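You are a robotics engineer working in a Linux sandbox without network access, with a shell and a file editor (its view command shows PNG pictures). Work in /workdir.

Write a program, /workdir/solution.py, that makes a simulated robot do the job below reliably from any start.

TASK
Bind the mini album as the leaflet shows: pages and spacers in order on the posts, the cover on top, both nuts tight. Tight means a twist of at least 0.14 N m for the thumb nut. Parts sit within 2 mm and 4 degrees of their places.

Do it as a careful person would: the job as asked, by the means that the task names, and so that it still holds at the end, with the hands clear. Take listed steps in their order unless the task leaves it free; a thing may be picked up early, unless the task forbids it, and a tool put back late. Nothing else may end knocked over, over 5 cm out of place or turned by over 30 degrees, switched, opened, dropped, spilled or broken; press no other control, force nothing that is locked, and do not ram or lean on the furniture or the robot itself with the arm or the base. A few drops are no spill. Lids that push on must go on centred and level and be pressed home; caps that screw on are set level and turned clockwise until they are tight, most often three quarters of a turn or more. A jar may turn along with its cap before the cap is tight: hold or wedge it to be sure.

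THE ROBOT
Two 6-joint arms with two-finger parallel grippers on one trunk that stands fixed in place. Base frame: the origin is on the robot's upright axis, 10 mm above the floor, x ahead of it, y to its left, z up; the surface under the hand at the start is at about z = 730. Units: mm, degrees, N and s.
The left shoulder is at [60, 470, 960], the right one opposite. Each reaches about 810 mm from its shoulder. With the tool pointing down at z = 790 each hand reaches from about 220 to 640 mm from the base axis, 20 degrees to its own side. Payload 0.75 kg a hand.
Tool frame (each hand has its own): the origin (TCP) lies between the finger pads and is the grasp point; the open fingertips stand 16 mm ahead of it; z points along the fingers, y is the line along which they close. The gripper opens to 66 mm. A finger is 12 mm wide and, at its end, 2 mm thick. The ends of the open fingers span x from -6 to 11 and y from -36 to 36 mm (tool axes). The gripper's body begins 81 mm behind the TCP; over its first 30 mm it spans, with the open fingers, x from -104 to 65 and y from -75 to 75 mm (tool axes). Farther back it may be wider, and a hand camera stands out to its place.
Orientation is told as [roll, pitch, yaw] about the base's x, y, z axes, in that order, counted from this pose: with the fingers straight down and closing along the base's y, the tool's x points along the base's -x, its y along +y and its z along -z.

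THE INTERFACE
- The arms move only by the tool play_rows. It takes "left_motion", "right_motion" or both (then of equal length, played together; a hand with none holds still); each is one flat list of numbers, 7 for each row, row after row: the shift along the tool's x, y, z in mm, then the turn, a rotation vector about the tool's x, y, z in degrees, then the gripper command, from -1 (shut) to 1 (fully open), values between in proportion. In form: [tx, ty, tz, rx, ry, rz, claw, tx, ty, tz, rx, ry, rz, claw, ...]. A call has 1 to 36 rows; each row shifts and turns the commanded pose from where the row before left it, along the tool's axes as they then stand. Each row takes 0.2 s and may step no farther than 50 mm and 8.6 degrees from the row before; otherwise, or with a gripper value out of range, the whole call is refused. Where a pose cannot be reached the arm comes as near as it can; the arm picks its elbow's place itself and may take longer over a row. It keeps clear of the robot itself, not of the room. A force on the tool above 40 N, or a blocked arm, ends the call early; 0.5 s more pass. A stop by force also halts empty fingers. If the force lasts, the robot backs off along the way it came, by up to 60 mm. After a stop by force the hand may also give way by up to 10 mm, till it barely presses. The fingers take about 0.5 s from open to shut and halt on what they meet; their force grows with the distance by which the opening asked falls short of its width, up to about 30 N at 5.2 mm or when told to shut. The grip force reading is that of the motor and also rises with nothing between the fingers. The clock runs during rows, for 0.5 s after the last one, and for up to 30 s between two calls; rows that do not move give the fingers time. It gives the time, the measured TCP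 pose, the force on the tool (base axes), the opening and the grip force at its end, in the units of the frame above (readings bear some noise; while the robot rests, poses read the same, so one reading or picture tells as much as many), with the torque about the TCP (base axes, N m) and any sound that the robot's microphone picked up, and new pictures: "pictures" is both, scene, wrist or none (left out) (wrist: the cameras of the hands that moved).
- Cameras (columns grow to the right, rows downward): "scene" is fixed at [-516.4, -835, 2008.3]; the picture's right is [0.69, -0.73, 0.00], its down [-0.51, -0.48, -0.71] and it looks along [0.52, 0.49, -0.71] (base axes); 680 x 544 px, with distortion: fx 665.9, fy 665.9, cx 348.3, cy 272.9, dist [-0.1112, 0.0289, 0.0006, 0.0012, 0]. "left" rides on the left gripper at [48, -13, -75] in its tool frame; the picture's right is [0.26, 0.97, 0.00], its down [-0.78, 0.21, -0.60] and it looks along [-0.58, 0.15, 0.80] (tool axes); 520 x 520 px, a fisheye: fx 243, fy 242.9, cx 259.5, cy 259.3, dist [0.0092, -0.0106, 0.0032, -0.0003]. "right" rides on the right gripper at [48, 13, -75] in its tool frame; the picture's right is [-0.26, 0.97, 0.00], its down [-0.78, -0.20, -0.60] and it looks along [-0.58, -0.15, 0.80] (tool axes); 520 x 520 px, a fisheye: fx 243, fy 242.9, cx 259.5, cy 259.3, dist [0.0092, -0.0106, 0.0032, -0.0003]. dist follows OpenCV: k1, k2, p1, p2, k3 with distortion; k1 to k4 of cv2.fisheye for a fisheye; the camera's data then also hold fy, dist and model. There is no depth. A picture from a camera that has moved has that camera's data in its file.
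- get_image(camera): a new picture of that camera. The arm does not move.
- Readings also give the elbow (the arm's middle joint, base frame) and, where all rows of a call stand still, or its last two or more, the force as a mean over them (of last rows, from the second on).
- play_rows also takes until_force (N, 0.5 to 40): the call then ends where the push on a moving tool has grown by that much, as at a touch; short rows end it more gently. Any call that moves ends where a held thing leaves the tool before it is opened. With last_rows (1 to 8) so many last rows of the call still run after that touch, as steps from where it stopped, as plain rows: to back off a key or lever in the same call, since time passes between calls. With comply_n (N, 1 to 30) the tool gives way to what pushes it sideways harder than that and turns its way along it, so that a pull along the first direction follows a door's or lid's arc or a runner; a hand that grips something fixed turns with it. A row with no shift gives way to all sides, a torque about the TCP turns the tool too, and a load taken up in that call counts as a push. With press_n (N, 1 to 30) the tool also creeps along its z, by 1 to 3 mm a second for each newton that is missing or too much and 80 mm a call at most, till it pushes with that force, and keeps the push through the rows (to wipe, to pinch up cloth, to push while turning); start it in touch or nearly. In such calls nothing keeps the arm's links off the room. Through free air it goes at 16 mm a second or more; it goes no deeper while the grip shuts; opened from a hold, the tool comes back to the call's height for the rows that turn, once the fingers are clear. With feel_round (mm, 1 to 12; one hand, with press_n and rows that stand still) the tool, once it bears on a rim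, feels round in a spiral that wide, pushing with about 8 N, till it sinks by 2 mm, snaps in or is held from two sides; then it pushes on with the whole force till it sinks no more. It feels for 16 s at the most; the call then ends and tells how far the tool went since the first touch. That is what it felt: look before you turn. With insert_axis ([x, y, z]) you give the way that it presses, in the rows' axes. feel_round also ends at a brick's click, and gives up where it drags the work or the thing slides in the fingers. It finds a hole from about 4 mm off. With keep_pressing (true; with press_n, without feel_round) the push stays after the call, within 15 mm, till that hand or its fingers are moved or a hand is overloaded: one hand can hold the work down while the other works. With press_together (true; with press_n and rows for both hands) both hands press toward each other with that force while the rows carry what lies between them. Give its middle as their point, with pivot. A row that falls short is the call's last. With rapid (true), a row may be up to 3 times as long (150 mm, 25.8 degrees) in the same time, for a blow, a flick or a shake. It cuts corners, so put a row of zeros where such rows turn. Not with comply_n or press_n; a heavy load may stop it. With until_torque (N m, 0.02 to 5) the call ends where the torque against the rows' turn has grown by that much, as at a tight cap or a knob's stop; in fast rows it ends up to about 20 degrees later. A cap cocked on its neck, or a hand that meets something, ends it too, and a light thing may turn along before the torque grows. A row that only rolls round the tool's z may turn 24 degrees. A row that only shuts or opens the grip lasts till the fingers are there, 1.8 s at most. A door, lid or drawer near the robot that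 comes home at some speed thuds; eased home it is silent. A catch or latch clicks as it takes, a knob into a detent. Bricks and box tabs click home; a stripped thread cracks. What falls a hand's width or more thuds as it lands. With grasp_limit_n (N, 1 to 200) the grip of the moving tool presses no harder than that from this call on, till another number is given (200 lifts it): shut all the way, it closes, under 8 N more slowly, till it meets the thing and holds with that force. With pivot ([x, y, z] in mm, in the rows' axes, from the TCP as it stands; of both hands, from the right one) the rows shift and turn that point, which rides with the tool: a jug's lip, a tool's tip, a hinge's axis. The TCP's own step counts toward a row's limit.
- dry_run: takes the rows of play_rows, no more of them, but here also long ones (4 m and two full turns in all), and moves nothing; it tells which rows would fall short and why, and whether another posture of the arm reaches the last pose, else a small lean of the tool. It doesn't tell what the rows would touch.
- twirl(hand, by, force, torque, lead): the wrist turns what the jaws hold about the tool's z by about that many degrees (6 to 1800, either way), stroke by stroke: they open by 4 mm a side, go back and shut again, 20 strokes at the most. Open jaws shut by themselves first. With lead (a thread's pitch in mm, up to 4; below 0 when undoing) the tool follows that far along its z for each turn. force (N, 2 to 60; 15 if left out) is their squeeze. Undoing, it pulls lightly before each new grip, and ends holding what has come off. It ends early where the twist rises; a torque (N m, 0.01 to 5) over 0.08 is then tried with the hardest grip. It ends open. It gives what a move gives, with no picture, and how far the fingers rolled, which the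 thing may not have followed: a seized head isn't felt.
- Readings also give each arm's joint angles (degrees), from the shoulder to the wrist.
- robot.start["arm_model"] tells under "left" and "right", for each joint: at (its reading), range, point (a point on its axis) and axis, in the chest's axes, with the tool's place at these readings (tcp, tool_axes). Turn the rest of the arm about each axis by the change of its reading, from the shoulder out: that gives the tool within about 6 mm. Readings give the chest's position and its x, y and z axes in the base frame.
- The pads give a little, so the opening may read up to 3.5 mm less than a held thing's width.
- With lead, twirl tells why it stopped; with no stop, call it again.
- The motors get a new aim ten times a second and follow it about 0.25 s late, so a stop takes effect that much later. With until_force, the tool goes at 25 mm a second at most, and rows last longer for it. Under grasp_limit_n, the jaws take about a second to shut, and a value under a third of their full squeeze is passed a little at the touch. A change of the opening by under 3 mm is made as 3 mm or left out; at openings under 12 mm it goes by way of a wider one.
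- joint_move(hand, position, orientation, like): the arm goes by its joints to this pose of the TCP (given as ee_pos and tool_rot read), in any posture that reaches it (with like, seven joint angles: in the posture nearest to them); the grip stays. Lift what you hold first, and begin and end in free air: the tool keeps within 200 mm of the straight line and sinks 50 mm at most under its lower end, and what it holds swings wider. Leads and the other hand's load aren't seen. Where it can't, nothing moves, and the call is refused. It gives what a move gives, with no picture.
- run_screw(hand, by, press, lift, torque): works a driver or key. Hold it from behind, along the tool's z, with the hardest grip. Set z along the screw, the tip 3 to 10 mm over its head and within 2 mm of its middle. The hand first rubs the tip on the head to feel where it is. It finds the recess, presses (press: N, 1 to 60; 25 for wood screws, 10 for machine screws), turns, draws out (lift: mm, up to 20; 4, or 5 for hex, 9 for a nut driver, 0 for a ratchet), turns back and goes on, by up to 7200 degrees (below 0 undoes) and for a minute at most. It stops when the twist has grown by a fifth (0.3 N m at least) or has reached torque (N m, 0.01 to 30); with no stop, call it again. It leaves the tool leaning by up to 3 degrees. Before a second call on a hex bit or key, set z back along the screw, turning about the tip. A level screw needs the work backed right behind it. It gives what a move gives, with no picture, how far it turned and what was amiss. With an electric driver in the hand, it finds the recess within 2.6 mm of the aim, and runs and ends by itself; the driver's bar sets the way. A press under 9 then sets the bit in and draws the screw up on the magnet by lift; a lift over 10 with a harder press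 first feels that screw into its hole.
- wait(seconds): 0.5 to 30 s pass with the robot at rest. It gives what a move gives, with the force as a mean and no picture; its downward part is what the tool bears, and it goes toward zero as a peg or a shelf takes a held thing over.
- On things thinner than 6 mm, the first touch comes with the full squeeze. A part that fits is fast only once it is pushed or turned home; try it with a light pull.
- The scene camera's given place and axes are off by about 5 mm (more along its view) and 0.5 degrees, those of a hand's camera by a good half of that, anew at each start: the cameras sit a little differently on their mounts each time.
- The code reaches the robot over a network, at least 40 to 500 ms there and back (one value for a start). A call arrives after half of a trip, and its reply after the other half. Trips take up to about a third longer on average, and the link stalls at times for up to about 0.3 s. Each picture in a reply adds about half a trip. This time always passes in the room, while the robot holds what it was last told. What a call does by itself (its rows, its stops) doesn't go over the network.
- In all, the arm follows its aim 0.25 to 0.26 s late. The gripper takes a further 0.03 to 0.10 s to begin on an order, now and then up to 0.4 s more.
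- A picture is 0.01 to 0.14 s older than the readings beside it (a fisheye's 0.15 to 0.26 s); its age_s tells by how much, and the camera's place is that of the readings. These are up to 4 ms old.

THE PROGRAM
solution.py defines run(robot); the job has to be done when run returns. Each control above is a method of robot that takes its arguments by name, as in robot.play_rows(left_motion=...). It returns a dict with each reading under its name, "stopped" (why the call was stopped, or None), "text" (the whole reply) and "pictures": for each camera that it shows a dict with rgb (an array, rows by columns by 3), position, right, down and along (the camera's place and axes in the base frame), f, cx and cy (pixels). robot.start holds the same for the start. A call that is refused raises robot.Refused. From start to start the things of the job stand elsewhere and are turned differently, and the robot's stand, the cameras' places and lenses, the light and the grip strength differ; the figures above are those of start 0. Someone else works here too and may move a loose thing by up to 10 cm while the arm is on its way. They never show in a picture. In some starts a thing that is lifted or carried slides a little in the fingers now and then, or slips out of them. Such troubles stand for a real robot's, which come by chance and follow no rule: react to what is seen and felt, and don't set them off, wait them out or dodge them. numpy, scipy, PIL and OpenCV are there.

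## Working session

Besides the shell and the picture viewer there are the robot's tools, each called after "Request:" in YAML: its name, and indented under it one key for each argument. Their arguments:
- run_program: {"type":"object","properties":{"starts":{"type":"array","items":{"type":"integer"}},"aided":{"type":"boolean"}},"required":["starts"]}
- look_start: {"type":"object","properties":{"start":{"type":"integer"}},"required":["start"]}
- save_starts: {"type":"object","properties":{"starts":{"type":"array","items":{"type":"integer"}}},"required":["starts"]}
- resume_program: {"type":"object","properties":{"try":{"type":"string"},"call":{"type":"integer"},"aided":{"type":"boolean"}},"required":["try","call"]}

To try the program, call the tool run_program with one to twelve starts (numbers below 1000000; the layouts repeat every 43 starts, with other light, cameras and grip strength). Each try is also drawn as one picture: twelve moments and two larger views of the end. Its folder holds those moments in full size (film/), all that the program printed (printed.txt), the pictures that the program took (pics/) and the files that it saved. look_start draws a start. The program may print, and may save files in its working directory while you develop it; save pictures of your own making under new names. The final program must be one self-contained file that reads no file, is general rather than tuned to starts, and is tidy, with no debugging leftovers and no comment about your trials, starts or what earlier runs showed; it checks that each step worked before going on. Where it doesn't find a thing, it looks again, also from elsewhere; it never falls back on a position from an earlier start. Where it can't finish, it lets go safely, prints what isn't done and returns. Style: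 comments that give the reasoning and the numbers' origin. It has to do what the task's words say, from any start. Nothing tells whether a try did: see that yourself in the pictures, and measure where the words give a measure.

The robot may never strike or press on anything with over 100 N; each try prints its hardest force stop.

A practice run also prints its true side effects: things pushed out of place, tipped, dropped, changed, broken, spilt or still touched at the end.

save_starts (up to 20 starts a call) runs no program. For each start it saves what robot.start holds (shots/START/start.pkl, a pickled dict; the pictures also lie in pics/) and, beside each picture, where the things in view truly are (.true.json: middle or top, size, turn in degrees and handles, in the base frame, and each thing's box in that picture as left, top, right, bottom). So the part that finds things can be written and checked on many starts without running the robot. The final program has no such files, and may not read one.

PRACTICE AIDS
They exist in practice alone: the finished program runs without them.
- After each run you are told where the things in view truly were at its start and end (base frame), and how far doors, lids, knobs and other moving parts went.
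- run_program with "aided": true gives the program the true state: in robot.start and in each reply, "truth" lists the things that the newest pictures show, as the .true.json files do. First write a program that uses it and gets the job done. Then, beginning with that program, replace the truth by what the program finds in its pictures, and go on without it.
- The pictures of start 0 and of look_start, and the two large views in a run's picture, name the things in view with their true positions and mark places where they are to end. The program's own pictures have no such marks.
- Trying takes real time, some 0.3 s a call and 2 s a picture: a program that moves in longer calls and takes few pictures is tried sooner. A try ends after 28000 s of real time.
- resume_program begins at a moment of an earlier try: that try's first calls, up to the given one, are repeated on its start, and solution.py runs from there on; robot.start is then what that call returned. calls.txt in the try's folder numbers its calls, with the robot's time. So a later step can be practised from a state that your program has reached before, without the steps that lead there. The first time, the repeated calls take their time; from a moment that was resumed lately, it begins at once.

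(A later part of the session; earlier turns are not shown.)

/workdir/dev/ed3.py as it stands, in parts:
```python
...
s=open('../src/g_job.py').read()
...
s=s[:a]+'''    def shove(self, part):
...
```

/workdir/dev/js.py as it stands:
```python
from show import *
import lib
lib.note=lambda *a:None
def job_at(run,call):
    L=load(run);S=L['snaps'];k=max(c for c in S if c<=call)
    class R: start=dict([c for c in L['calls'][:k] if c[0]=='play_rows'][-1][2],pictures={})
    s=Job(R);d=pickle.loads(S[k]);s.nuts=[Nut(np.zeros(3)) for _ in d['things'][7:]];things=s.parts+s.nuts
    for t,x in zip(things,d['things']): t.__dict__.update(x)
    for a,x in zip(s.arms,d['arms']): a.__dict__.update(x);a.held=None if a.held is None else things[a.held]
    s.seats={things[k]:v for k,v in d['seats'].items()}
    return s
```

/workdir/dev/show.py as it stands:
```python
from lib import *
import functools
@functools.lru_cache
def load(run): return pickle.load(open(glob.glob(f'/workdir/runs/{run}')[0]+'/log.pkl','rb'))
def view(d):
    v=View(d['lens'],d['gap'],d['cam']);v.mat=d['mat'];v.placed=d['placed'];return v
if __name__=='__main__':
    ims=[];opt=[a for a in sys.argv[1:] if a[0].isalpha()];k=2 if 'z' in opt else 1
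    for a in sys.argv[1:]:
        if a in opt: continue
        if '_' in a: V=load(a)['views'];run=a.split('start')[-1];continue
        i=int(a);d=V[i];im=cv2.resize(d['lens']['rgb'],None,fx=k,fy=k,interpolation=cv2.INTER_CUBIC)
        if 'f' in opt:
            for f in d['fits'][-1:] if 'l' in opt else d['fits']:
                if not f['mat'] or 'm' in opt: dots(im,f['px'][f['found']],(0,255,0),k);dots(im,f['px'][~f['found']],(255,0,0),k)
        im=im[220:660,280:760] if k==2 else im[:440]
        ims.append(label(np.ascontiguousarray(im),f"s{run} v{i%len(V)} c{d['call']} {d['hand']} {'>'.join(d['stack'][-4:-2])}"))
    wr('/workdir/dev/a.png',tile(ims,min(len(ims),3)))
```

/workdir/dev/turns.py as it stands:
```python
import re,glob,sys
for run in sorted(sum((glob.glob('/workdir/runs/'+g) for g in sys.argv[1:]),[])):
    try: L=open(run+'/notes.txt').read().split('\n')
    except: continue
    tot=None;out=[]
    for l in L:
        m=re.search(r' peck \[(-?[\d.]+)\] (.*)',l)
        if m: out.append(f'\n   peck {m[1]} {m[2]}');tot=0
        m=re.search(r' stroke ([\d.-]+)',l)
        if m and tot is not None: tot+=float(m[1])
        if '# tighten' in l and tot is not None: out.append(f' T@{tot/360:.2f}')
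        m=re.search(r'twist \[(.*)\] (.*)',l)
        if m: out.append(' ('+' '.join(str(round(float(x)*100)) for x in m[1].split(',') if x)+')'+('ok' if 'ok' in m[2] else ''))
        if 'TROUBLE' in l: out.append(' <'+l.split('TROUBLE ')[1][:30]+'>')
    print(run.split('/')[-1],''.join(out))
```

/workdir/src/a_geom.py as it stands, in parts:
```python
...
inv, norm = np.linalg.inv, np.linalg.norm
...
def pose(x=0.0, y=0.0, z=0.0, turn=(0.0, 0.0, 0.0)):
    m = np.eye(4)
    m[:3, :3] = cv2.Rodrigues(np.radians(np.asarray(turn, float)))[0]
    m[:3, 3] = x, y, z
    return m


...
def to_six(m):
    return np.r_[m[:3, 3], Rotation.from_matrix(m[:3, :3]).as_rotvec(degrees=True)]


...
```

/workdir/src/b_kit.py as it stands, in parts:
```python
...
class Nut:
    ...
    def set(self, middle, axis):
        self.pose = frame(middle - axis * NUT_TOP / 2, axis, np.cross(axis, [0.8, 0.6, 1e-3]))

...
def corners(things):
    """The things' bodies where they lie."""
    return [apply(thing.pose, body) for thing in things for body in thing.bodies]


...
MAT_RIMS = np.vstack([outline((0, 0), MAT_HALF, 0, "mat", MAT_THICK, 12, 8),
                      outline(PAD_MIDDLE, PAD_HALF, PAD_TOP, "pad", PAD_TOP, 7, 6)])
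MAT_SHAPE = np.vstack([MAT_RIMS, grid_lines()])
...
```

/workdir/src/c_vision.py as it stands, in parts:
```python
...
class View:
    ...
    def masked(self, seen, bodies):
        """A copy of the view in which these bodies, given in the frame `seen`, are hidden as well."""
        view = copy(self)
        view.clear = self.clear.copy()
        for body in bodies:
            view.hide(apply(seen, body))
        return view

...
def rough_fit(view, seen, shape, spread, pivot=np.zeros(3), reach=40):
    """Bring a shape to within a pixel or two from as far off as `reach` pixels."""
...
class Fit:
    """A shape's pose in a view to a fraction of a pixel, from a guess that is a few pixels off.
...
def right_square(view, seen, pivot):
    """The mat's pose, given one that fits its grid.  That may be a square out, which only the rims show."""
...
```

Request:
run_program:
  starts: [24,43,44,45,46,47,48,49,50,51]

```text
start 24: the program ran to its end; ended at 609 s after 312 calls; force stops 0; side effects: none; picture: runs/053_start24/film.png
truly, at the start (base frame, mm): album back cover middle [507.0, -37.0, 773.0], turned -90.0 degrees; album page middle [552.0, -242.0, 761.0], turned -90.0 degrees; spacer strip middle [388.0, 169.0, 759.0], turned -90.0 degrees; album page middle [464.0, 169.0, 761.0], turned -90.0 degrees; spacer strip middle [386.0, -241.0, 759.0], turned -90.0 degrees; album page middle [554.0, 168.0, 759.0], turned -90.0 degrees; album front cover middle [466.0, -241.0, 759.0], turned -90.0 degrees; thumb nut middle [316.0, 7.0, 757.0], turned 161.0 degrees; thumb nut middle [422.0, -114.0, 757.0], turned 76.0 degrees; album project board middle [447.0, -36.0, 749.0], turned -90.0 degrees
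truly, at the end (base frame, mm): album back cover middle [315.0, -8.0, 765.0], turned -100.0 degrees; album page middle [312.0, -7.0, 756.0], turned -100.0 degrees; spacer strip middle [334.0, -11.0, 763.0], turned -100.0 degrees; album page middle [312.0, -8.0, 762.0], turned -100.0 degrees; spacer strip middle [334.0, -11.0, 757.0], turned -100.0 degrees; album page middle [312.0, -7.0, 767.0], turned -100.0 degrees; album front cover middle [315.0, -8.0, 770.0], turned -100.0 degrees; thumb nut middle [343.0, 43.0, 778.0], turned 80.0 degrees; battery light bar middle [529.0, -613.0, 758.0], turned -91.0 degrees; tree layer middle [575.0, -613.0, 800.0], turned -91.0 degrees; scalloped mount middle [623.0, -614.0, 800.0], turned -91.0 degrees; album project board middle [447.0, -36.0, 749.0], turned -90.0 degrees; grass layer middle [674.0, -614.0, 800.0], turned -91.0 degrees
The album is bound and both nuts are tight.

start 43: the program ran to its end; ended at 808 s after 392 calls; force stops 0; side effects: none; picture: runs/053_start43/film.png
truly, at the start (base frame, mm): album back cover middle [471.0, 84.0, 766.0], turned -96.0 degrees; album page middle [495.0, -125.0, 754.0], turned -96.0 degrees; spacer strip middle [374.0, 301.0, 752.0], turned -96.0 degrees; album page middle [450.0, 293.0, 754.0], turned -96.0 degrees; spacer strip middle [329.0, -106.0, 752.0], turned -96.0 degrees; album page middle [540.0, 283.0, 752.0], turned -96.0 degrees; album front cover middle [409.0, -115.0, 752.0], turned -96.0 degrees; thumb nut middle [291.0, 20.0, 750.0], turned 36.0 degrees; thumb nut middle [583.0, 51.0, 743.0], turned 86.0 degrees; album project board middle [411.0, 91.0, 742.0], turned -96.0 degrees
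truly, at the end (base frame, mm): album back cover middle [274.0, 14.0, 758.0], turned -98.0 degrees; album page middle [270.0, 14.0, 749.0], turned -98.0 degrees; album page middle [270.0, 14.0, 755.0], turned -98.0 degrees; album page middle [270.0, 14.0, 760.0], turned -98.0 degrees; album front cover middle [274.0, 14.0, 762.0], turned -98.0 degrees; thumb nut middle [299.0, 66.0, 771.0], turned 32.0 degrees; thumb nut middle [284.0, -43.0, 771.0], turned 123.0 degrees; tree layer middle [472.0, -505.0, 793.0], turned -96.0 degrees; battery light bar middle [425.0, -499.0, 751.0], turned -96.0 degrees; scalloped mount middle [519.0, -510.0, 793.0], turned -96.0 degrees; grass layer middle [570.0, -515.0, 793.0], turned -96.0 degrees; sky layer middle [615.0, -520.0, 793.0], turned -96.0 degrees; album project board middle [411.0, 91.0, 742.0], turned -96.0 degrees; light box case middle [473.0, -711.0, 796.0], turned -96.0 degrees
Trying again: the first spacer is not seen in the fingers.
The album is bound and both nuts are tight.

start 44: the program ran to its end; ended at 732 s after 381 calls; force stops 0; side effects: none; picture: runs/053_start44/film.png
truly, at the start (base frame, mm): album back cover middle [490.0, -9.0, 772.0], turned -101.0 degrees; album page middle [495.0, -219.0, 760.0], turned -101.0 degrees; spacer strip middle [413.0, 215.0, 758.0], turned -101.0 degrees; album page middle [488.0, 200.0, 760.0], turned -101.0 degrees; spacer strip middle [332.0, -187.0, 758.0], turned -101.0 degrees; album page middle [576.0, 182.0, 758.0], turned -101.0 degrees; album front cover middle [410.0, -202.0, 758.0], turned -101.0 degrees; thumb nut middle [298.0, 67.0, 755.0], turned 42.0 degrees; thumb nut middle [616.0, 93.0, 755.0], turned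 -81.0 degrees; album project board middle [431.0, 2.0, 748.0], turned -101.0 degrees
truly, at the end (base frame, mm): album page middle [339.0, 5.0, 754.0], turned -110.0 degrees; album page middle [340.0, 5.0, 761.0], turned -110.0 degrees; album page middle [340.0, 4.0, 765.0], turned -110.0 degrees; album front cover middle [343.0, 3.0, 768.0], turned -110.0 degrees; thumb nut middle [341.0, -55.0, 776.0], turned 40.0 degrees; thumb nut middle [378.0, 49.0, 776.0], turned -86.0 degrees; tree layer middle [484.0, -589.0, 798.0], turned -97.0 degrees; battery light bar middle [438.0, -583.0, 756.0], turned -97.0 degrees; scalloped mount middle [532.0, -595.0, 799.0], turned -97.0 degrees; grass layer middle [583.0, -601.0, 799.0], turned -97.0 degrees; sky layer middle [627.0, -606.0, 798.0], turned -97.0 degrees
The album is bound and both nuts are tight.

start 45: the program ran to its end; ended at 702 s after 320 calls; force stops 0; side effects: none; picture: runs/053_start45/film.png
truly, at the start (base frame, mm): album back cover middle [484.0, -12.0, 771.0], turned -93.0 degrees; album page middle [521.0, -219.0, 759.0], turned -93.0 degrees; spacer strip middle [373.0, 199.0, 757.0], turned -93.0 degrees; album page middle [450.0, 195.0, 759.0], turned -93.0 degrees; spacer strip middle [354.0, -211.0, 757.0], turned -93.0 degrees; album page middle [540.0, 191.0, 757.0], turned -93.0 degrees; album front cover middle [434.0, -215.0, 757.0], turned -93.0 degrees; thumb nut middle [273.0, -202.0, 754.0], turned 172.0 degrees; thumb nut middle [323.0, 217.0, 754.0], turned -27.0 degrees; album project board middle [424.0, -9.0, 747.0], turned -93.0 degrees
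truly, at the end (base frame, mm): album page middle [289.0, 7.0, 754.0], turned -97.0 degrees; album page middle [289.0, 7.0, 760.0], turned -97.0 degrees; album page middle [289.0, 7.0, 764.0], turned -97.0 degrees; album front cover middle [293.0, 7.0, 767.0], turned -97.0 degrees; thumb nut middle [304.0, -50.0, 775.0], turned -152.0 degrees; thumb nut middle [317.0, 59.0, 775.0], turned -75.0 degrees; battery light bar middle [482.0, -586.0, 756.0], turned -93.0 degrees; tree layer middle [529.0, -589.0, 798.0], turned -93.0 degrees; scalloped mount middle [576.0, -592.0, 798.0], turned -93.0 degrees; grass layer middle [627.0, -595.0, 798.0], turned -93.0 degrees; sky layer middle [672.0, -597.0, 798.0], turned -93.0 degrees
Trying again: the right arm was stopped (stopped in row 4 (right hand): the held thing left the tool).
Trying again: the left arm was stopped (stopped in row 9 (left hand): the held thing left the tool).
The album is bound and both nuts are tight.

start 46: the program ran to its end; ended at 934 s after 376 calls; force stops 0; side effects: none; picture: runs/053_start46/film.png
truly, at the start (base frame, mm): album back cover middle [454.0, 16.0, 775.0], turned -98.0 degrees; album page middle [471.0, -193.0, 763.0], turned -98.0 degrees; spacer strip middle [363.0, 236.0, 761.0], turned -98.0 degrees; album page middle [439.0, 225.0, 763.0], turned -98.0 degrees; spacer strip middle [306.0, -170.0, 761.0], turned -98.0 degrees; album page middle [528.0, 213.0, 761.0], turned -98.0 degrees; album front cover middle [386.0, -181.0, 761.0], turned -98.0 degrees; thumb nut middle [261.0, -69.0, 759.0], turned -134.0 degrees; thumb nut middle [527.0, -195.0, 759.0], turned -22.0 degrees; album project board middle [394.0, 25.0, 751.0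], turned -98.0 degrees
truly, at the end (base frame, mm): album page middle [277.0, 15.0, 758.0], turned -101.0 degrees; album page middle [277.0, 16.0, 764.0], turned -101.0 degrees; album page middle [278.0, 16.0, 768.0], turned -101.0 degrees; album front cover middle [281.0, 15.0, 771.0], turned -101.0 degrees; thumb nut middle [309.0, 66.0, 779.0], turned 161.0 degrees; thumb nut middle [288.0, -42.0, 779.0], turned -172.0 degrees; tree layer middle [455.0, -580.0, 802.0], turned -98.0 degrees; battery light bar middle [409.0, -573.0, 760.0], turned -98.0 degrees; scalloped mount middle [503.0, -586.0, 802.0], turned -98.0 degrees; grass layer middle [553.0, -593.0, 802.0], turned -98.0 degrees; sky layer middle [598.0, -600.0, 802.0], turned -98.0 degrees; album project board middle [394.0, 25.0, 751.0], turned -98.0 degrees; light box case middle [451.0, -786.0, 805.0], turned -98.0 degrees
Trying again: the right arm was stopped (stopped in row 10 (right hand): the held thing left the tool).
Trying again: the thumb nut is not where it was.
Trying again: a nut is not where it was.
Trying again: the right arm was stopped (stopped in row 5 (right hand): the held thing left the tool).
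Trying again: a nut is not where it was.
The album is bound and both nuts are tight.

start 47: the program ran to its end; ended at 674 s after 352 calls; force stops 0; side effects: none; picture: runs/053_start47/film.png
truly, at the start (base frame, mm): album back cover middle [488.0, 19.0, 764.0], turned -76.0 degrees; album page middle [585.0, -167.0, 752.0], turned -76.0 degrees; spacer strip middle [321.0, 188.0, 751.0], turned -76.0 degrees; album page middle [395.0, 207.0, 752.0], turned -76.0 degrees; spacer strip middle [423.0, -209.0, 751.0], turned -76.0 degrees; album page middle [482.0, 230.0, 751.0], turned -76.0 degrees; album front cover middle [501.0, -189.0, 751.0], turned -76.0 degrees; thumb nut middle [316.0, -126.0, 748.0], turned -164.0 degrees; thumb nut middle [339.0, -161.0, 748.0], turned 20.0 degrees; album project board middle [430.0, 5.0, 741.0], turned -76.0 degrees; battery light bar middle [653.0, -542.0, 749.0], turned -76.0 degrees; tree layer middle [698.0, -531.0, 791.0], turned -76.0 degrees; scalloped mount middle [744.0, -519.0, 791.0], turned -76.0 degrees; grass layer middle [794.0, -506.0, 791.0], turned -76.0 degrees
truly, at the end (base frame, mm): album back cover middle [307.0, -4.0, 756.0], turned -82.0 degrees; album page middle [304.0, -5.0, 747.0], turned -82.0 degrees; spacer strip middle [325.0, -2.0, 755.0], turned -82.0 degrees; album page middle [304.0, -5.0, 753.0], turned -82.0 degrees; spacer strip middle [325.0, -1.0, 749.0], turned -82.0 degrees; album page middle [304.0, -4.0, 758.0], turned -82.0 degrees; album front cover middle [307.0, -4.0, 761.0], turned -82.0 degrees; thumb nut middle [317.0, 53.0, 769.0], turned 75.0 degrees; thumb nut middle [333.0, -56.0, 769.0], turned -84.0 degrees; battery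 light bar middle [653.0, -542.0, 749.0], turned -76.0 degrees; tree layer middle [698.0, -531.0, 791.0], turned -76.0 degrees
The album is bound and both nuts are tight.

start 48: the program ran to its end; ended at 768 s after 351 calls; force stops 0; side effects: none; picture: runs/053_start48/film.png
truly, at the start (base frame, mm): album back cover middle [465.0, -77.0, 769.0], turned -93.0 degrees; album page middle [502.0, -284.0, 757.0], turned -93.0 degrees; spacer strip middle [354.0, 133.0, 756.0], turned -93.0 degrees; album page middle [430.0, 129.0, 757.0], turned -93.0 degrees; spacer strip middle [336.0, -277.0, 756.0], turned -93.0 degrees; album page middle [520.0, 125.0, 756.0], turned -93.0 degrees; album front cover middle [416.0, -281.0, 756.0], turned -93.0 degrees; thumb nut middle [325.0, -49.0, 753.0], turned -64.0 degrees; thumb nut middle [606.0, 89.0, 744.0], turned 178.0 degrees; album project board middle [405.0, -75.0, 746.0], turned -93.0 degrees; album leaflet middle [724.0, -88.0, 870.0], turned -102.0 degrees
truly, at the end (base frame, mm): album back cover middle [278.0, 9.0, 761.0], turned -97.0 degrees; album page middle [274.0, 10.0, 752.0], turned -97.0 degrees; album page middle [275.0, 10.0, 758.0], turned -97.0 degrees; album page middle [275.0, 10.0, 763.0], turned -97.0 degrees; album front cover middle [278.0, 9.0, 766.0], turned -96.0 degrees; thumb nut middle [289.0, -48.0, 774.0], turned -15.0 degrees; thumb nut middle [302.0, 61.0, 774.0], turned -31.0 degrees; battery light bar middle [447.0, -667.0, 754.0], turned -94.0 degrees; tree layer middle [493.0, -670.0, 796.0], turned -94.0 degrees; scalloped mount middle [541.0, -673.0, 796.0], turned -94.0 degrees; album project board middle [405.0, -75.0, 746.0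], turned -93.0 degrees; grass layer middle [592.0, -677.0, 796.0], turned -94.0 degrees
Trying again: the thumb nut is not where it was.
Trying again: a nut is not where it was.
The album is bound and both nuts are tight.

start 49: the program ran to its end; ended at 736 s after 369 calls; force stops 0; side effects: none; picture: runs/053_start49/film.png
truly, at the start (base frame, mm): album back cover middle [442.0, 90.0, 764.0], turned -98.0 degrees; album page middle [458.0, -120.0, 752.0], turned -98.0 degrees; spacer strip middle [353.0, 310.0, 751.0], turned -98.0 degrees; album page middle [428.0, 299.0, 752.0], turned -98.0 degrees; spacer strip middle [293.0, -96.0, 751.0], turned -98.0 degrees; album page middle [517.0, 286.0, 751.0], turned -98.0 degrees; album front cover middle [372.0, -108.0, 751.0], turned -98.0 degrees; thumb nut middle [525.0, -58.0, 748.0], turned 98.0 degrees; thumb nut middle [588.0, 277.0, 742.0], turned -79.0 degrees; album project board middle [382.0, 98.0, 741.0], turned -98.0 degrees
truly, at the end (base frame, mm): album page middle [272.0, 88.0, 747.0], turned -104.0 degrees; album page middle [273.0, 88.0, 753.0], turned -104.0 degrees; album page middle [272.0, 87.0, 758.0], turned -104.0 degrees; album front cover middle [276.0, 86.0, 761.0], turned -104.0 degrees; thumb nut middle [281.0, 29.0, 769.0], turned 78.0 degrees; thumb nut middle [307.0, 136.0, 769.0], turned 56.0 degrees; tree layer middle [422.0, -499.0, 791.0], turned -98.0 degrees; scalloped mount middle [469.0, -506.0, 791.0], turned -98.0 degrees; battery light bar middle [376.0, -492.0, 749.0], turned -98.0 degrees; grass layer middle [519.0, -513.0, 791.0], turned -98.0 degrees; sky layer middle [564.0, -520.0, 791.0], turned -98.0 degrees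; album project board middle [382.0, 98.0, 741.0], turned -98.0 degrees; light box case middle [416.0, -705.0, 794.0], turned -98.0 degrees
The album is bound and both nuts are tight.

start 50: the program ran to its end; ended at 713 s after 331 calls; force stops 0; side effects: none; picture: runs/053_start50/film.png
truly, at the start (base frame, mm): album back cover middle [434.0, -70.0, 767.0], turned -97.0 degrees; album page middle [455.0, -279.0, 754.0], turned -97.0 degrees; spacer strip middle [339.0, 148.0, 753.0], turned -97.0 degrees; album page middle [415.0, 138.0, 754.0], turned -97.0 degrees; spacer strip middle [290.0, -259.0, 753.0], turned -97.0 degrees; album page middle [504.0, 128.0, 753.0], turned -97.0 degrees; album front cover middle [369.0, -269.0, 753.0], turned -97.0 degrees; thumb nut middle [299.0, 17.0, 750.0], turned -86.0 degrees; thumb nut middle [316.0, -152.0, 750.0], turned 158.0 degrees; album project board middle [374.0, -63.0, 743.0], turned -97.0 degrees; album leaflet middle [711.0, -6.0, 867.0], turned -94.0 degrees
truly, at the end (base frame, mm): album back cover middle [251.0, -3.0, 759.0], turned -105.0 degrees; album page middle [247.0, -2.0, 749.0], turned -105.0 degrees; spacer strip middle [268.0, -8.0, 757.0], turned -105.0 degrees; album page middle [247.0, -2.0, 756.0], turned -105.0 degrees; spacer strip middle [268.0, -8.0, 751.0], turned -105.0 degrees; album page middle [248.0, -3.0, 760.0], turned -105.0 degrees; album front cover middle [251.0, -3.0, 763.0], turned -105.0 degrees; thumb nut middle [283.0, 45.0, 771.0], turned -131.0 degrees; thumb nut middle [254.0, -61.0, 771.0], turned -169.0 degrees; tree layer middle [451.0, -649.0, 793.0], turned -96.0 degrees; battery light bar middle [404.0, -644.0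, 751.0], turned -96.0 degrees; scalloped mount middle [498.0, -653.0, 793.0], turned -96.0 degrees; grass layer middle [549.0, -658.0, 793.0], turned -96.0 degrees; album project board middle [374.0, -63.0, 743.0], turned -97.0 degrees; sky layer middle [594.0, -663.0, 793.0], turned -96.0 degrees
Trying again: the nut is not on its post.
The album is bound and both nuts are tight.

start 51: the program ran to its end; ended at 646 s after 322 calls; force stops 0; side effects: none; picture: runs/053_start51/film.png
truly, at the start (base frame, mm): album back cover middle [450.0, 30.0, 763.0], turned -98.0 degrees; album page middle [466.0, -180.0, 751.0], turned -98.0 degrees; spacer strip middle [361.0, 250.0, 749.0], turned -98.0 degrees; album page middle [437.0, 239.0, 751.0], turned -98.0 degrees; spacer strip middle [301.0, -155.0, 749.0], turned -98.0 degrees; album page middle [526.0, 226.0, 749.0], turned -98.0 degrees; album front cover middle [380.0, -167.0, 749.0], turned -98.0 degrees; thumb nut middle [276.0, 20.0, 747.0], turned 69.0 degrees; thumb nut middle [582.0, 52.0, 738.0], turned -79.0 degrees; album project board middle [390.0, 39.0, 739.0], turned -98.0 degrees
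truly, at the end (base frame, mm): album page middle [274.0, 39.0, 746.0], turned -100.0 degrees; album page middle [274.0, 40.0, 752.0], turned -100.0 degrees; album page middle [274.0, 39.0, 757.0], turned -101.0 degrees; album front cover middle [278.0, 39.0, 760.0], turned -100.0 degrees; thumb nut middle [305.0, 90.0, 768.0], turned 27.0 degrees; thumb nut middle [286.0, -19.0, 768.0], turned -86.0 degrees; tree layer middle [456.0, -548.0, 790.0], turned -97.0 degrees; battery light bar middle [410.0, -542.0, 748.0], turned -97.0 degrees; scalloped mount middle [503.0, -554.0, 790.0], turned -97.0 degrees; grass layer middle [554.0, -561.0, 790.0], turned -97.0 degrees; sky layer middle [599.0, -567.0, 790.0], turned -97.0 degrees; album project board middle [390.0, 39.0, 739.0], turned -98.0 degrees; light box case middle [454.0, -755.0, 793.0], turned -97.0 degrees
Trying again: a nut is not where it was.
The album is bound and both nuts are tight.
```

```bash
cd /workdir; python dev/turns.py '053_*' | sed 's/peck \([-0-9.]*\) .*\]/p\1/' | cut -c1-170 | tr -s ' '; for s in 43 48 50 51; do echo == $s; grep -m1 -B5 TROUBLE runs/053_start$s/notes.txt | cut -c1-150; done
```

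```text
053_start24 
 p-5.36 T@6.04 (18 25 22 30 22 31)ok
 p-5.4 T@5.89 (15 14 15 19 19 18 26 19 23 24) (19 21 15 14 10 7 0 13 20 29) (25 34)ok
053_start43 <the first spacer is not seen i>
 p-4.57 T@5.86 (11 10 20 19 17 12 23 15 11 4) (7 6 10 12 16 16 17 14 22 17) (14 6 5 11 9 10 24 16 26)ok
 p-5.21 T@5.96 (7 7 7 10 12 19 22 25 21 21) (11 13 18 3 12 8 7 11 19 20) (17 29 34)ok
053_start44 
 p-5.1 T@5.87 (19 8 9 12 15 13 18 22 20 26) (23 20 24 15 22 21 16 5 6 9) (13 8 18 28 25)ok
 p-5.73 T@5.92 (9 12 17 19 19 21 22 19 19 15) (18 15 16 7 12 24 11 22 27 18) (19 25 12 20 7 11 8 12 11 17) (38 23)ok
053_start45 <the right arm was stopped (sto> <the left arm was stopped (stop>
 p-5.63 T@5.88 (-1 15 24 24 21 25 33 31)ok
 p-5.32 T@5.95 (14 14 10 -2 8 16 20 23 21 23) (22 21 31 30)ok
053_start46 <the right arm was stopped (sto> <the thumb nut is not where it > <a nut is not where it was ['ru>
 p-0.82
 p-5.62 T@5.89 (9 15 10 11 19 19 20 25 22 23) (22 25 28)ok <the right arm was stopped (sto> <a nut is not where it was ['ru>
 p-5.23 T@5.95 (20 19 15 9 11 19 20 23 24 21) (26 24 25)ok
053_start47 
 p-1.52
 p-4.68 T@5.95 (10 8 8 15 5 12 7 15 7 10) (16 15 15 14 19 19 17 19 20 14) (10 14 10 13 17 19 15 19 19 14) (16 11 8 12 10 15 9 16 18 24) (23 20)ok
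 p-4.02 T@6.42 (9 14 13 19 16 20 17 20 17 15) (13 9 11 2 12 24 30 28)ok
053_start48 <the thumb nut is not where it > <a nut is not where it was ['ru>
 p-4.38 T@6.19 (10 25 25 23 23 19 14 13 16 13) (14 17 29 23 25)ok
 p-5.58 T@5.96 (13 12 15 24 25 26 27)ok
053_start49 
 p-5.59 T@6.04 (7 20 15 33 30)ok
 p-4.7 T@5.96 (23 20 24 20 17 6 11 -2 17 18) (8 11 13 11 16 16 17 16 20 24) (19 21 28 23)ok
053_start50 
 p-5.03 T@5.86 (12 16 11 10 1 18 24 23 26 30)ok
 p-5.94 <the nut is not on its post ['r> T@5.93 (15 12 -1 6 24 26 22 26)ok
053_start51 
 p-4.91 T@5.93 (22 20 15 12 8 15 16 18 22 21) (23 25 22 18 10 11 12 7 19 21) (21 27 28)ok <a nut is not where it was ['ru>
 p-5.2 T@6.00 (22 26 27)ok
== 43
[c71 v29]   hover [-0.14  0.98  2.65 -0.08  0.08 -0.14]
[c72 v29]    down 4 -0.65 2.77
[c73 v29]    down 4 -2.65 -2.07
[c74 v30]   held 0.56 0.30 [-0.28 -0.02  0.61 -0.27  0.07 -0.04]
[c74 v30]   held 0.57 0.30 [-0.36 -0.13  1.36 -0.83  0.45  0.  ]
[c74 v30] TROUBLE the first spacer is not seen in the fingers ['run', 'work', 'g', 'add_layer', 'bring_layer', 'g', 'thread', 'look', 'held_part']
== 48
[c154 v62] # add_nut
[c157 v65]   examine 3 [-172.78  193.55   -1.92] [ 0.09  0.01 -1.  ] 1.49
[c157 v65]   plan thumb nut 212.52 ('left', array([-170.07,  197.7 ,   -5.21,   19.82,  -36.61,   54.46]), array([-197.86,  -71.14,   11.77, -123.33, 
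[c158 v66]   nut 1.42 [-160.94  193.1    -2.  ] [11.84 -0.45 -0.  ]
[c159 v67]   nut -1.13 [-157.12  205.1    -2.  ] [ 3.82 11.99  0.  ]
[c159 v67] TROUBLE the thumb nut is not where it was ['run', 'work', 'g', 'add_nut', 'fetch_nut', 'shift', 'carry', 'pick']
== 50
[c283 v101]   regrasp [-1.77 -0.3  -4.02  0.05 -0.08  0.  ]
[c284 v101]           [-0.83  0.35 -4.9   0.15 -0.22  0.  ]
[c286 v101]  stroke 288.29 23.26 0.03 18.70
[c287 v102]   album not seen 0.46 0.26 37.00
[c287 v102]   nut -0.08 [ 12.28 -96.18  30.26] [ 3.61  9.87 -0.  ]
[c287 v102] TROUBLE the nut is not on its post ['run', 'work', 'g', 'add_nut', 'g', 'screw', 'regrasp']
== 51
[c254 v89]   spot [ 73.9  -35.87   7.  ] 0.77 0.92 176.73
[c254 v89]   spot [99.77  5.25 15.  ] 0.26 -0.66 163.60
[c254 v89]   spot [103.52  91.47  15.  ] 0.23 -0.76 206.14
[c254 v89]   spot [105.13 -87.04  28.  ] 0.23 -0.39 147.16
[c254 v89]   nuts [(array([-39.38, -93.42,  28.56]), 0), (array([ 73.9 , -35.87,   7.  ]), np.float64(0.92))]
[c254 v89] TROUBLE a nut is not where it was ['run', 'work', 'g', 'add_nut', 'fetch_nut', 'examine']
```

```bash
cd /workdir && grep -B3 "TROUBLE the thumb" runs/053_start46/notes.txt | cut -c1-150; grep -E "examine|nuts|plan thumb" runs/053_start51/notes.txt | cut -c1-190; cd dev; python show.py 053_start43 30 053_start48 66 67 053_start50 101 102 f
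```

```text
[c173 v71]   plan thumb nut 14.77 ('left', array([ 96.89, -20.17,   4.85,   4.83, -14.48,  36.66]), array([-136.  ,  -20.  ,   -0.  ,    0.  ,    0.  
[c175 v72]   nut 1.36 [ 94.28 -23.04   7.  ] [ 0.41 -0.61 -0.  ]
[c176 v73]   nut -1.00 [101.17 -20.2    7.  ] [6.89 2.84 0.  ]
[c176 v73] TROUBLE the thumb nut is not where it was ['run', 'work', 'g', 'add_nut', 'fetch_nut', 'shift', 'carry', 'pick']
[c4 v1]   nuts [(array([  35.52, -111.16,    7.  ]), np.float64(1.02)), (array([-42.31, 186.88,  -2.  ]), np.float64(0.61))]
[c8 v4]   examine 3 [  35.48 -111.07    6.83] [-0.14  0.01  0.99] 1.33
[c8 v4]   plan thumb nut 7.05 ('left', array([  37.64, -109.45,    4.  ,    0.  ,    0.  ,   36.87]), array([-144.  ,  -96.  ,    0.  ,    0.  ,    0.  ,   52.89]))
[c148 v60]   examine 3 [-143.91  -94.37    6.25] [-0.04 -0.1   0.99] 1.35
[c148 v60]   plan thumb nut 0.16 ('left', array([-143.36,  -93.54,    3.  ,    0.  ,    0.  ,   56.87]), array([-143.91,  -94.37,    0.  ,    0.  ,    0.  ,   36.87]))
[c241 v82]   examine 3 [-40.68 187.91  -2.54] [0.02 0.03 1.  ] 1.33
[c241 v82]   plan thumb nut inf None
[c241 v82]   plan thumb nut 30.01 ('left', array([-38.88, 192.13,  -3.05,  17.49, -26.49,  65.26]), array([136.  , -64.  ,   0.  ,   0.  ,  -0.  ,   3.06]))
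[c254 v89]   examine 3 [124.55 -67.09 -35.35] [-0.87 -0.43  0.23] -0.66
[c254 v89]   nuts [(array([-39.38, -93.42,  28.56]), 0), (array([ 73.9 , -35.87,   7.  ]), np.float64(0.92))]
[c254 v89] TROUBLE a nut is not where it was ['run', 'work', 'g', 'add_nut', 'fetch_nut', 'examine']
[c261 v94]   examine 3 [ 73.99 -36.61   6.76] [ 0.14 -0.05  0.99] 1.49
[c261 v94]   plan thumb nut 0.29 ('right', array([ 73.07, -36.22,   3.  ,   0.  ,   0.  , 156.87]), array([ 73.99, -36.61,   0.  ,   0.  ,   0.  ,  36.87]))
```

View /workdir/dev/a.png

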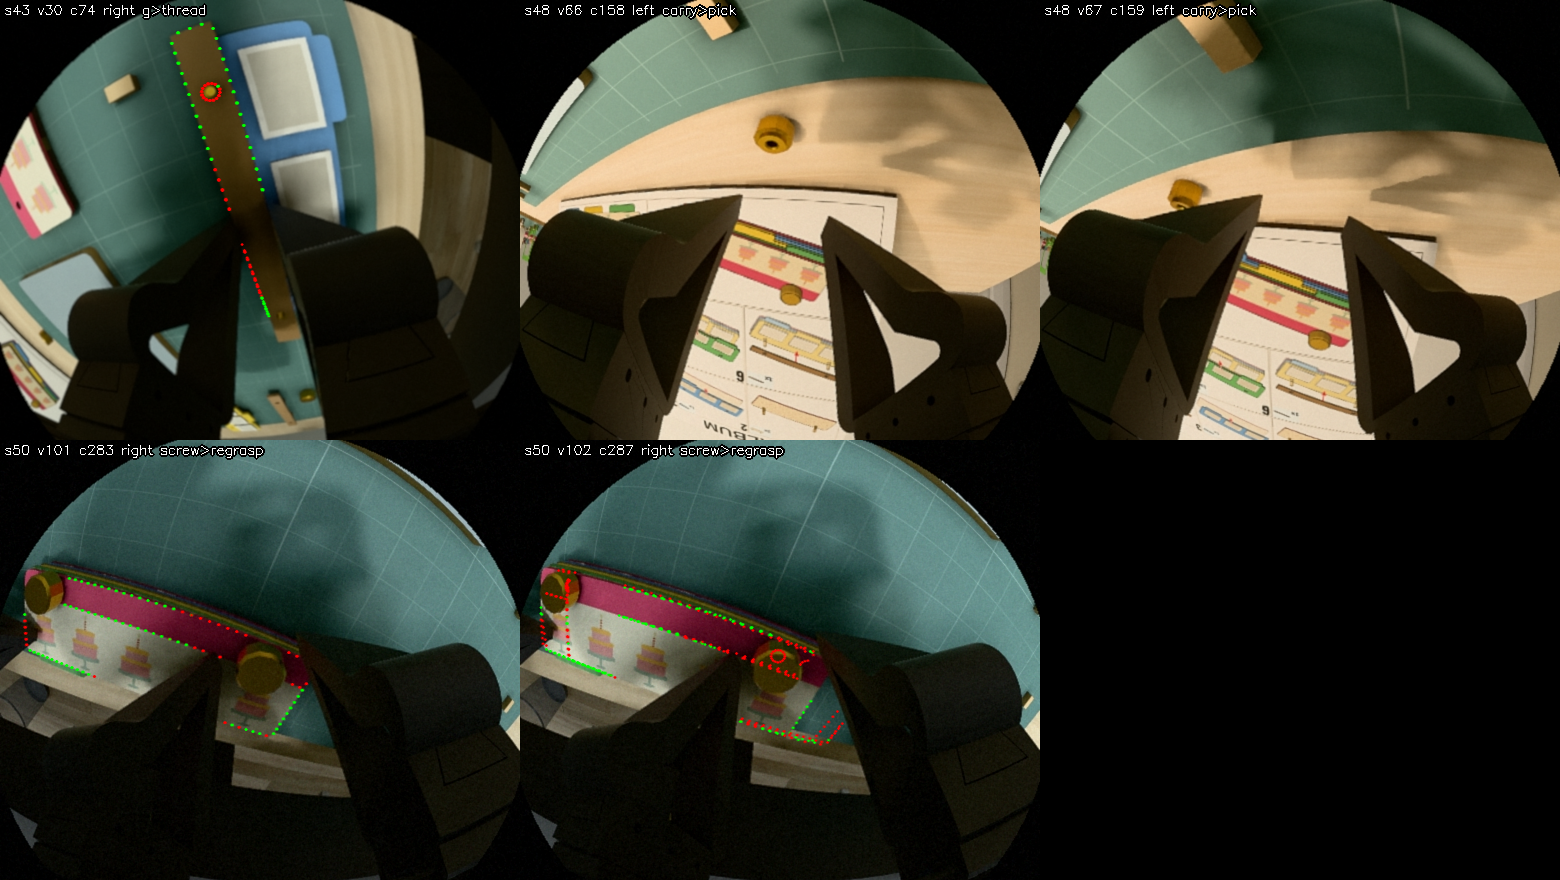

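```bash
cd /workdir/dev && cat > jumps.py <<'E'
from js import *
for run in sorted(glob.glob('/workdir/runs/'+sys.argv[1])):
    run=run.split('/')[-1];seen=set()
    for i,d in enumerate(load(run)['views']):
        if d['placed'] is None: continue
        j=to_six(inv(d['mat'])@d['cam']@inv(d['guess']));j[:3]=(inv(d['mat'])@d['cam']-d['guess'])[:3,3]
        if norm(j[:3])>(6 if d['hand'] in seen else 20) or not d['placed']:
            print(run[4:],i,d['hand'][0],d['stack'][-3],d['placed'],d['guess'][:3,3].round(),j.round(1),[(round(float(f['share']),2),int(f['found'].sum()),((inv(f['seen'])@d['cam'])[:3,3]-d['guess'][:3,3]).round().astype(int).tolist()) for f in d['fits'] if f['mat']])
        seen.add(d['hand'])
    load.cache_clear()
E
python jumps.py '053_*' | cut -c1-220
```

```text
start46 9 l pick False [-2. 61. 49.] [ 0.  0. -0. -0.  0. -0.] [(0.07, 24, [1, 1, 1]), (0.55, 214, [-4, -10, 2]), (0.54, 207, [3, -10, 2])]
start46 10 l pick False [-6. 70. 22.] [-0.  0.  0.  0. -0.  0.] [(0.07, 17, [0, 0, 0]), (0.55, 160, [-3, -8, 1]), (0.58, 171, [-2, -8, 1])]
start46 11 l pick False [-5. 69.  8.] [ 0.  0.  0. -0. -0.  0.] [(0.07, 14, [-1, 0, 2]), (0.58, 107, [1, -10, 2]), (0.58, 107, [1, -10, 2])]
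start46 12 l put True [  27. -110.   26.] [ -5.4 -11.8   2.1  -0.7  -0.3   0.1] [(0.18, 102, [0, 3, -3]), (0.81, 305, [-5, -12, 2])]
start46 117 r pick False [219. 196.  -6.] [ 0.  0. -0. -0.  0.  0.] [(0.52, 99, [0, 0, 1]), (0.52, 99, [0, 0, 1]), (0.52, 99, [0, 0, 1])]
start48 67 l pick False [-159.  199.   13.] [-0. -0.  0. -0.  0. -0.] [(0.64, 62, [0, 0, 0]), (0.64, 62, [0, 0, 0]), (0.64, 62, [0, 0, 0])]
start48 84 l pick False [-83. 195.  -0.] [ 0.  0.  0. -0. -0.  0.] [(0.43, 84, [-1, 0, 0]), (0.43, 86, [-1, 0, 1]), (0.38, 68, [1, 2, 1])]
start49 58 l pick False [-206.  180.   -1.] [ 0. -0. -0.  0.  0. -0.] [(0.54, 48, [0, 0, 0]), (0.54, 48, [0, 0, 0]), (0.54, 48, [0, 0, 0])]
start50 102 r regrasp True [  10. -107.   23.] [-25.4  -0.1   0.1   0.    0.   -0. ] [(0.91, 144, [0, 0, 0])]
start50 103 r view_from True [ -46. -124.   87.] [25.8 -0.6  0.  -0.   0.   0.5] [(0.81, 407, [0, -1, 0])]
```

```bash
cd /workdir/dev && cat > p6.py <<'E'
from js import *
for run,i in (('053_start50',102),('053_start50',101),('052_start24',9),('052_start24',19),('052_start24',12)):
    d=load(run)['views'][i];s=job_at(run,d['call']);v=view(d);piv=d['guess'][:3,3]
    f=max([f for f in d['fits'] if f['mat']],key=lambda f:f['share'])
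    bare=v.masked(d['cam']@inv(d['guess']),corners(s.parts+s.nuts))
    o=[]
    for st in ((0,0),(25.4,0),(-25.4,0),(0,25.4),(0,-25.4)):
        F=Fit(bare,f['seen']@pose(*st),MAT_RIMS,(.3,.3,.3,.05,.05,.05),piv,(2,));o.append(f'{F.count:.0f}/{F.trace.weight.sum() if F.count else 0:.0f}')
    print(run,i,o)
for run,i in (('053_start46',9),('053_start46',10),('053_start46',11),('052_start24',9)):
    d=load(run)['views'][i];s=job_at(run,d['call']);v=view(d);piv=d['guess'][:3,3];guess=d['cam']@inv(d['guess'])
    bare=v.masked(guess,corners(s.parts+s.nuts))
    f=max([f for f in d['fits'] if f['mat']],key=lambda f:f['found'].sum())
    o=[]
    for sp in ((12,12,1,.3,.3,.3),(8,8,2,1,1,1)):
        F=Fit(bare,rough_fit(bare,f['seen'],MAT_SHAPE,sp,piv,reach=4*sp[0]+4),MAT_SHAPE,sp,piv)
        o.append((round(F.share,2),round(F.least,2),((inv(right_square(bare,F.seen,piv))@d['cam'])[:3,3]-piv).round(1)))
    print(run,i,*o)
E
python p6.py | sed 's/np.float64//g'
```

```text
053_start50 102 ['9/14', '8/14', '8/15', '0/0', '0/0']
053_start50 101 ['8/16', '8/16', '7/16', '0/0', '0/0']
052_start24 9 ['72/95', '69/83', '109/112', '9/97', '9/55']
052_start24 19 ['66/79', '59/74', '84/87', '6/85', '12/68']
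052_start24 12 ['106/130', '92/118', '132/134', '15/133', '6/105']
053_start46 9 ((0.92), (0.89), array([ 9.4, -9.7,  2.5])) ((0.92), (0.89), array([ 9.4, -9.7,  2.5]))
053_start46 10 ((0.89), (0.88), array([ 8.7, -8.1,  1.4])) ((0.89), (0.88), array([ 8.7, -8.1,  1.4]))
053_start46 11 ((0.84), (0.84), array([10.1, -9.6,  1.5])) ((0.84), (0.84), array([10.1, -9.6,  1.5]))
052_start24 9 ((0.92), (0.86), array([15.2, 11.4, -1. ])) ((0.8), (0.61), array([15.1, 11.4, -1. ]))
```

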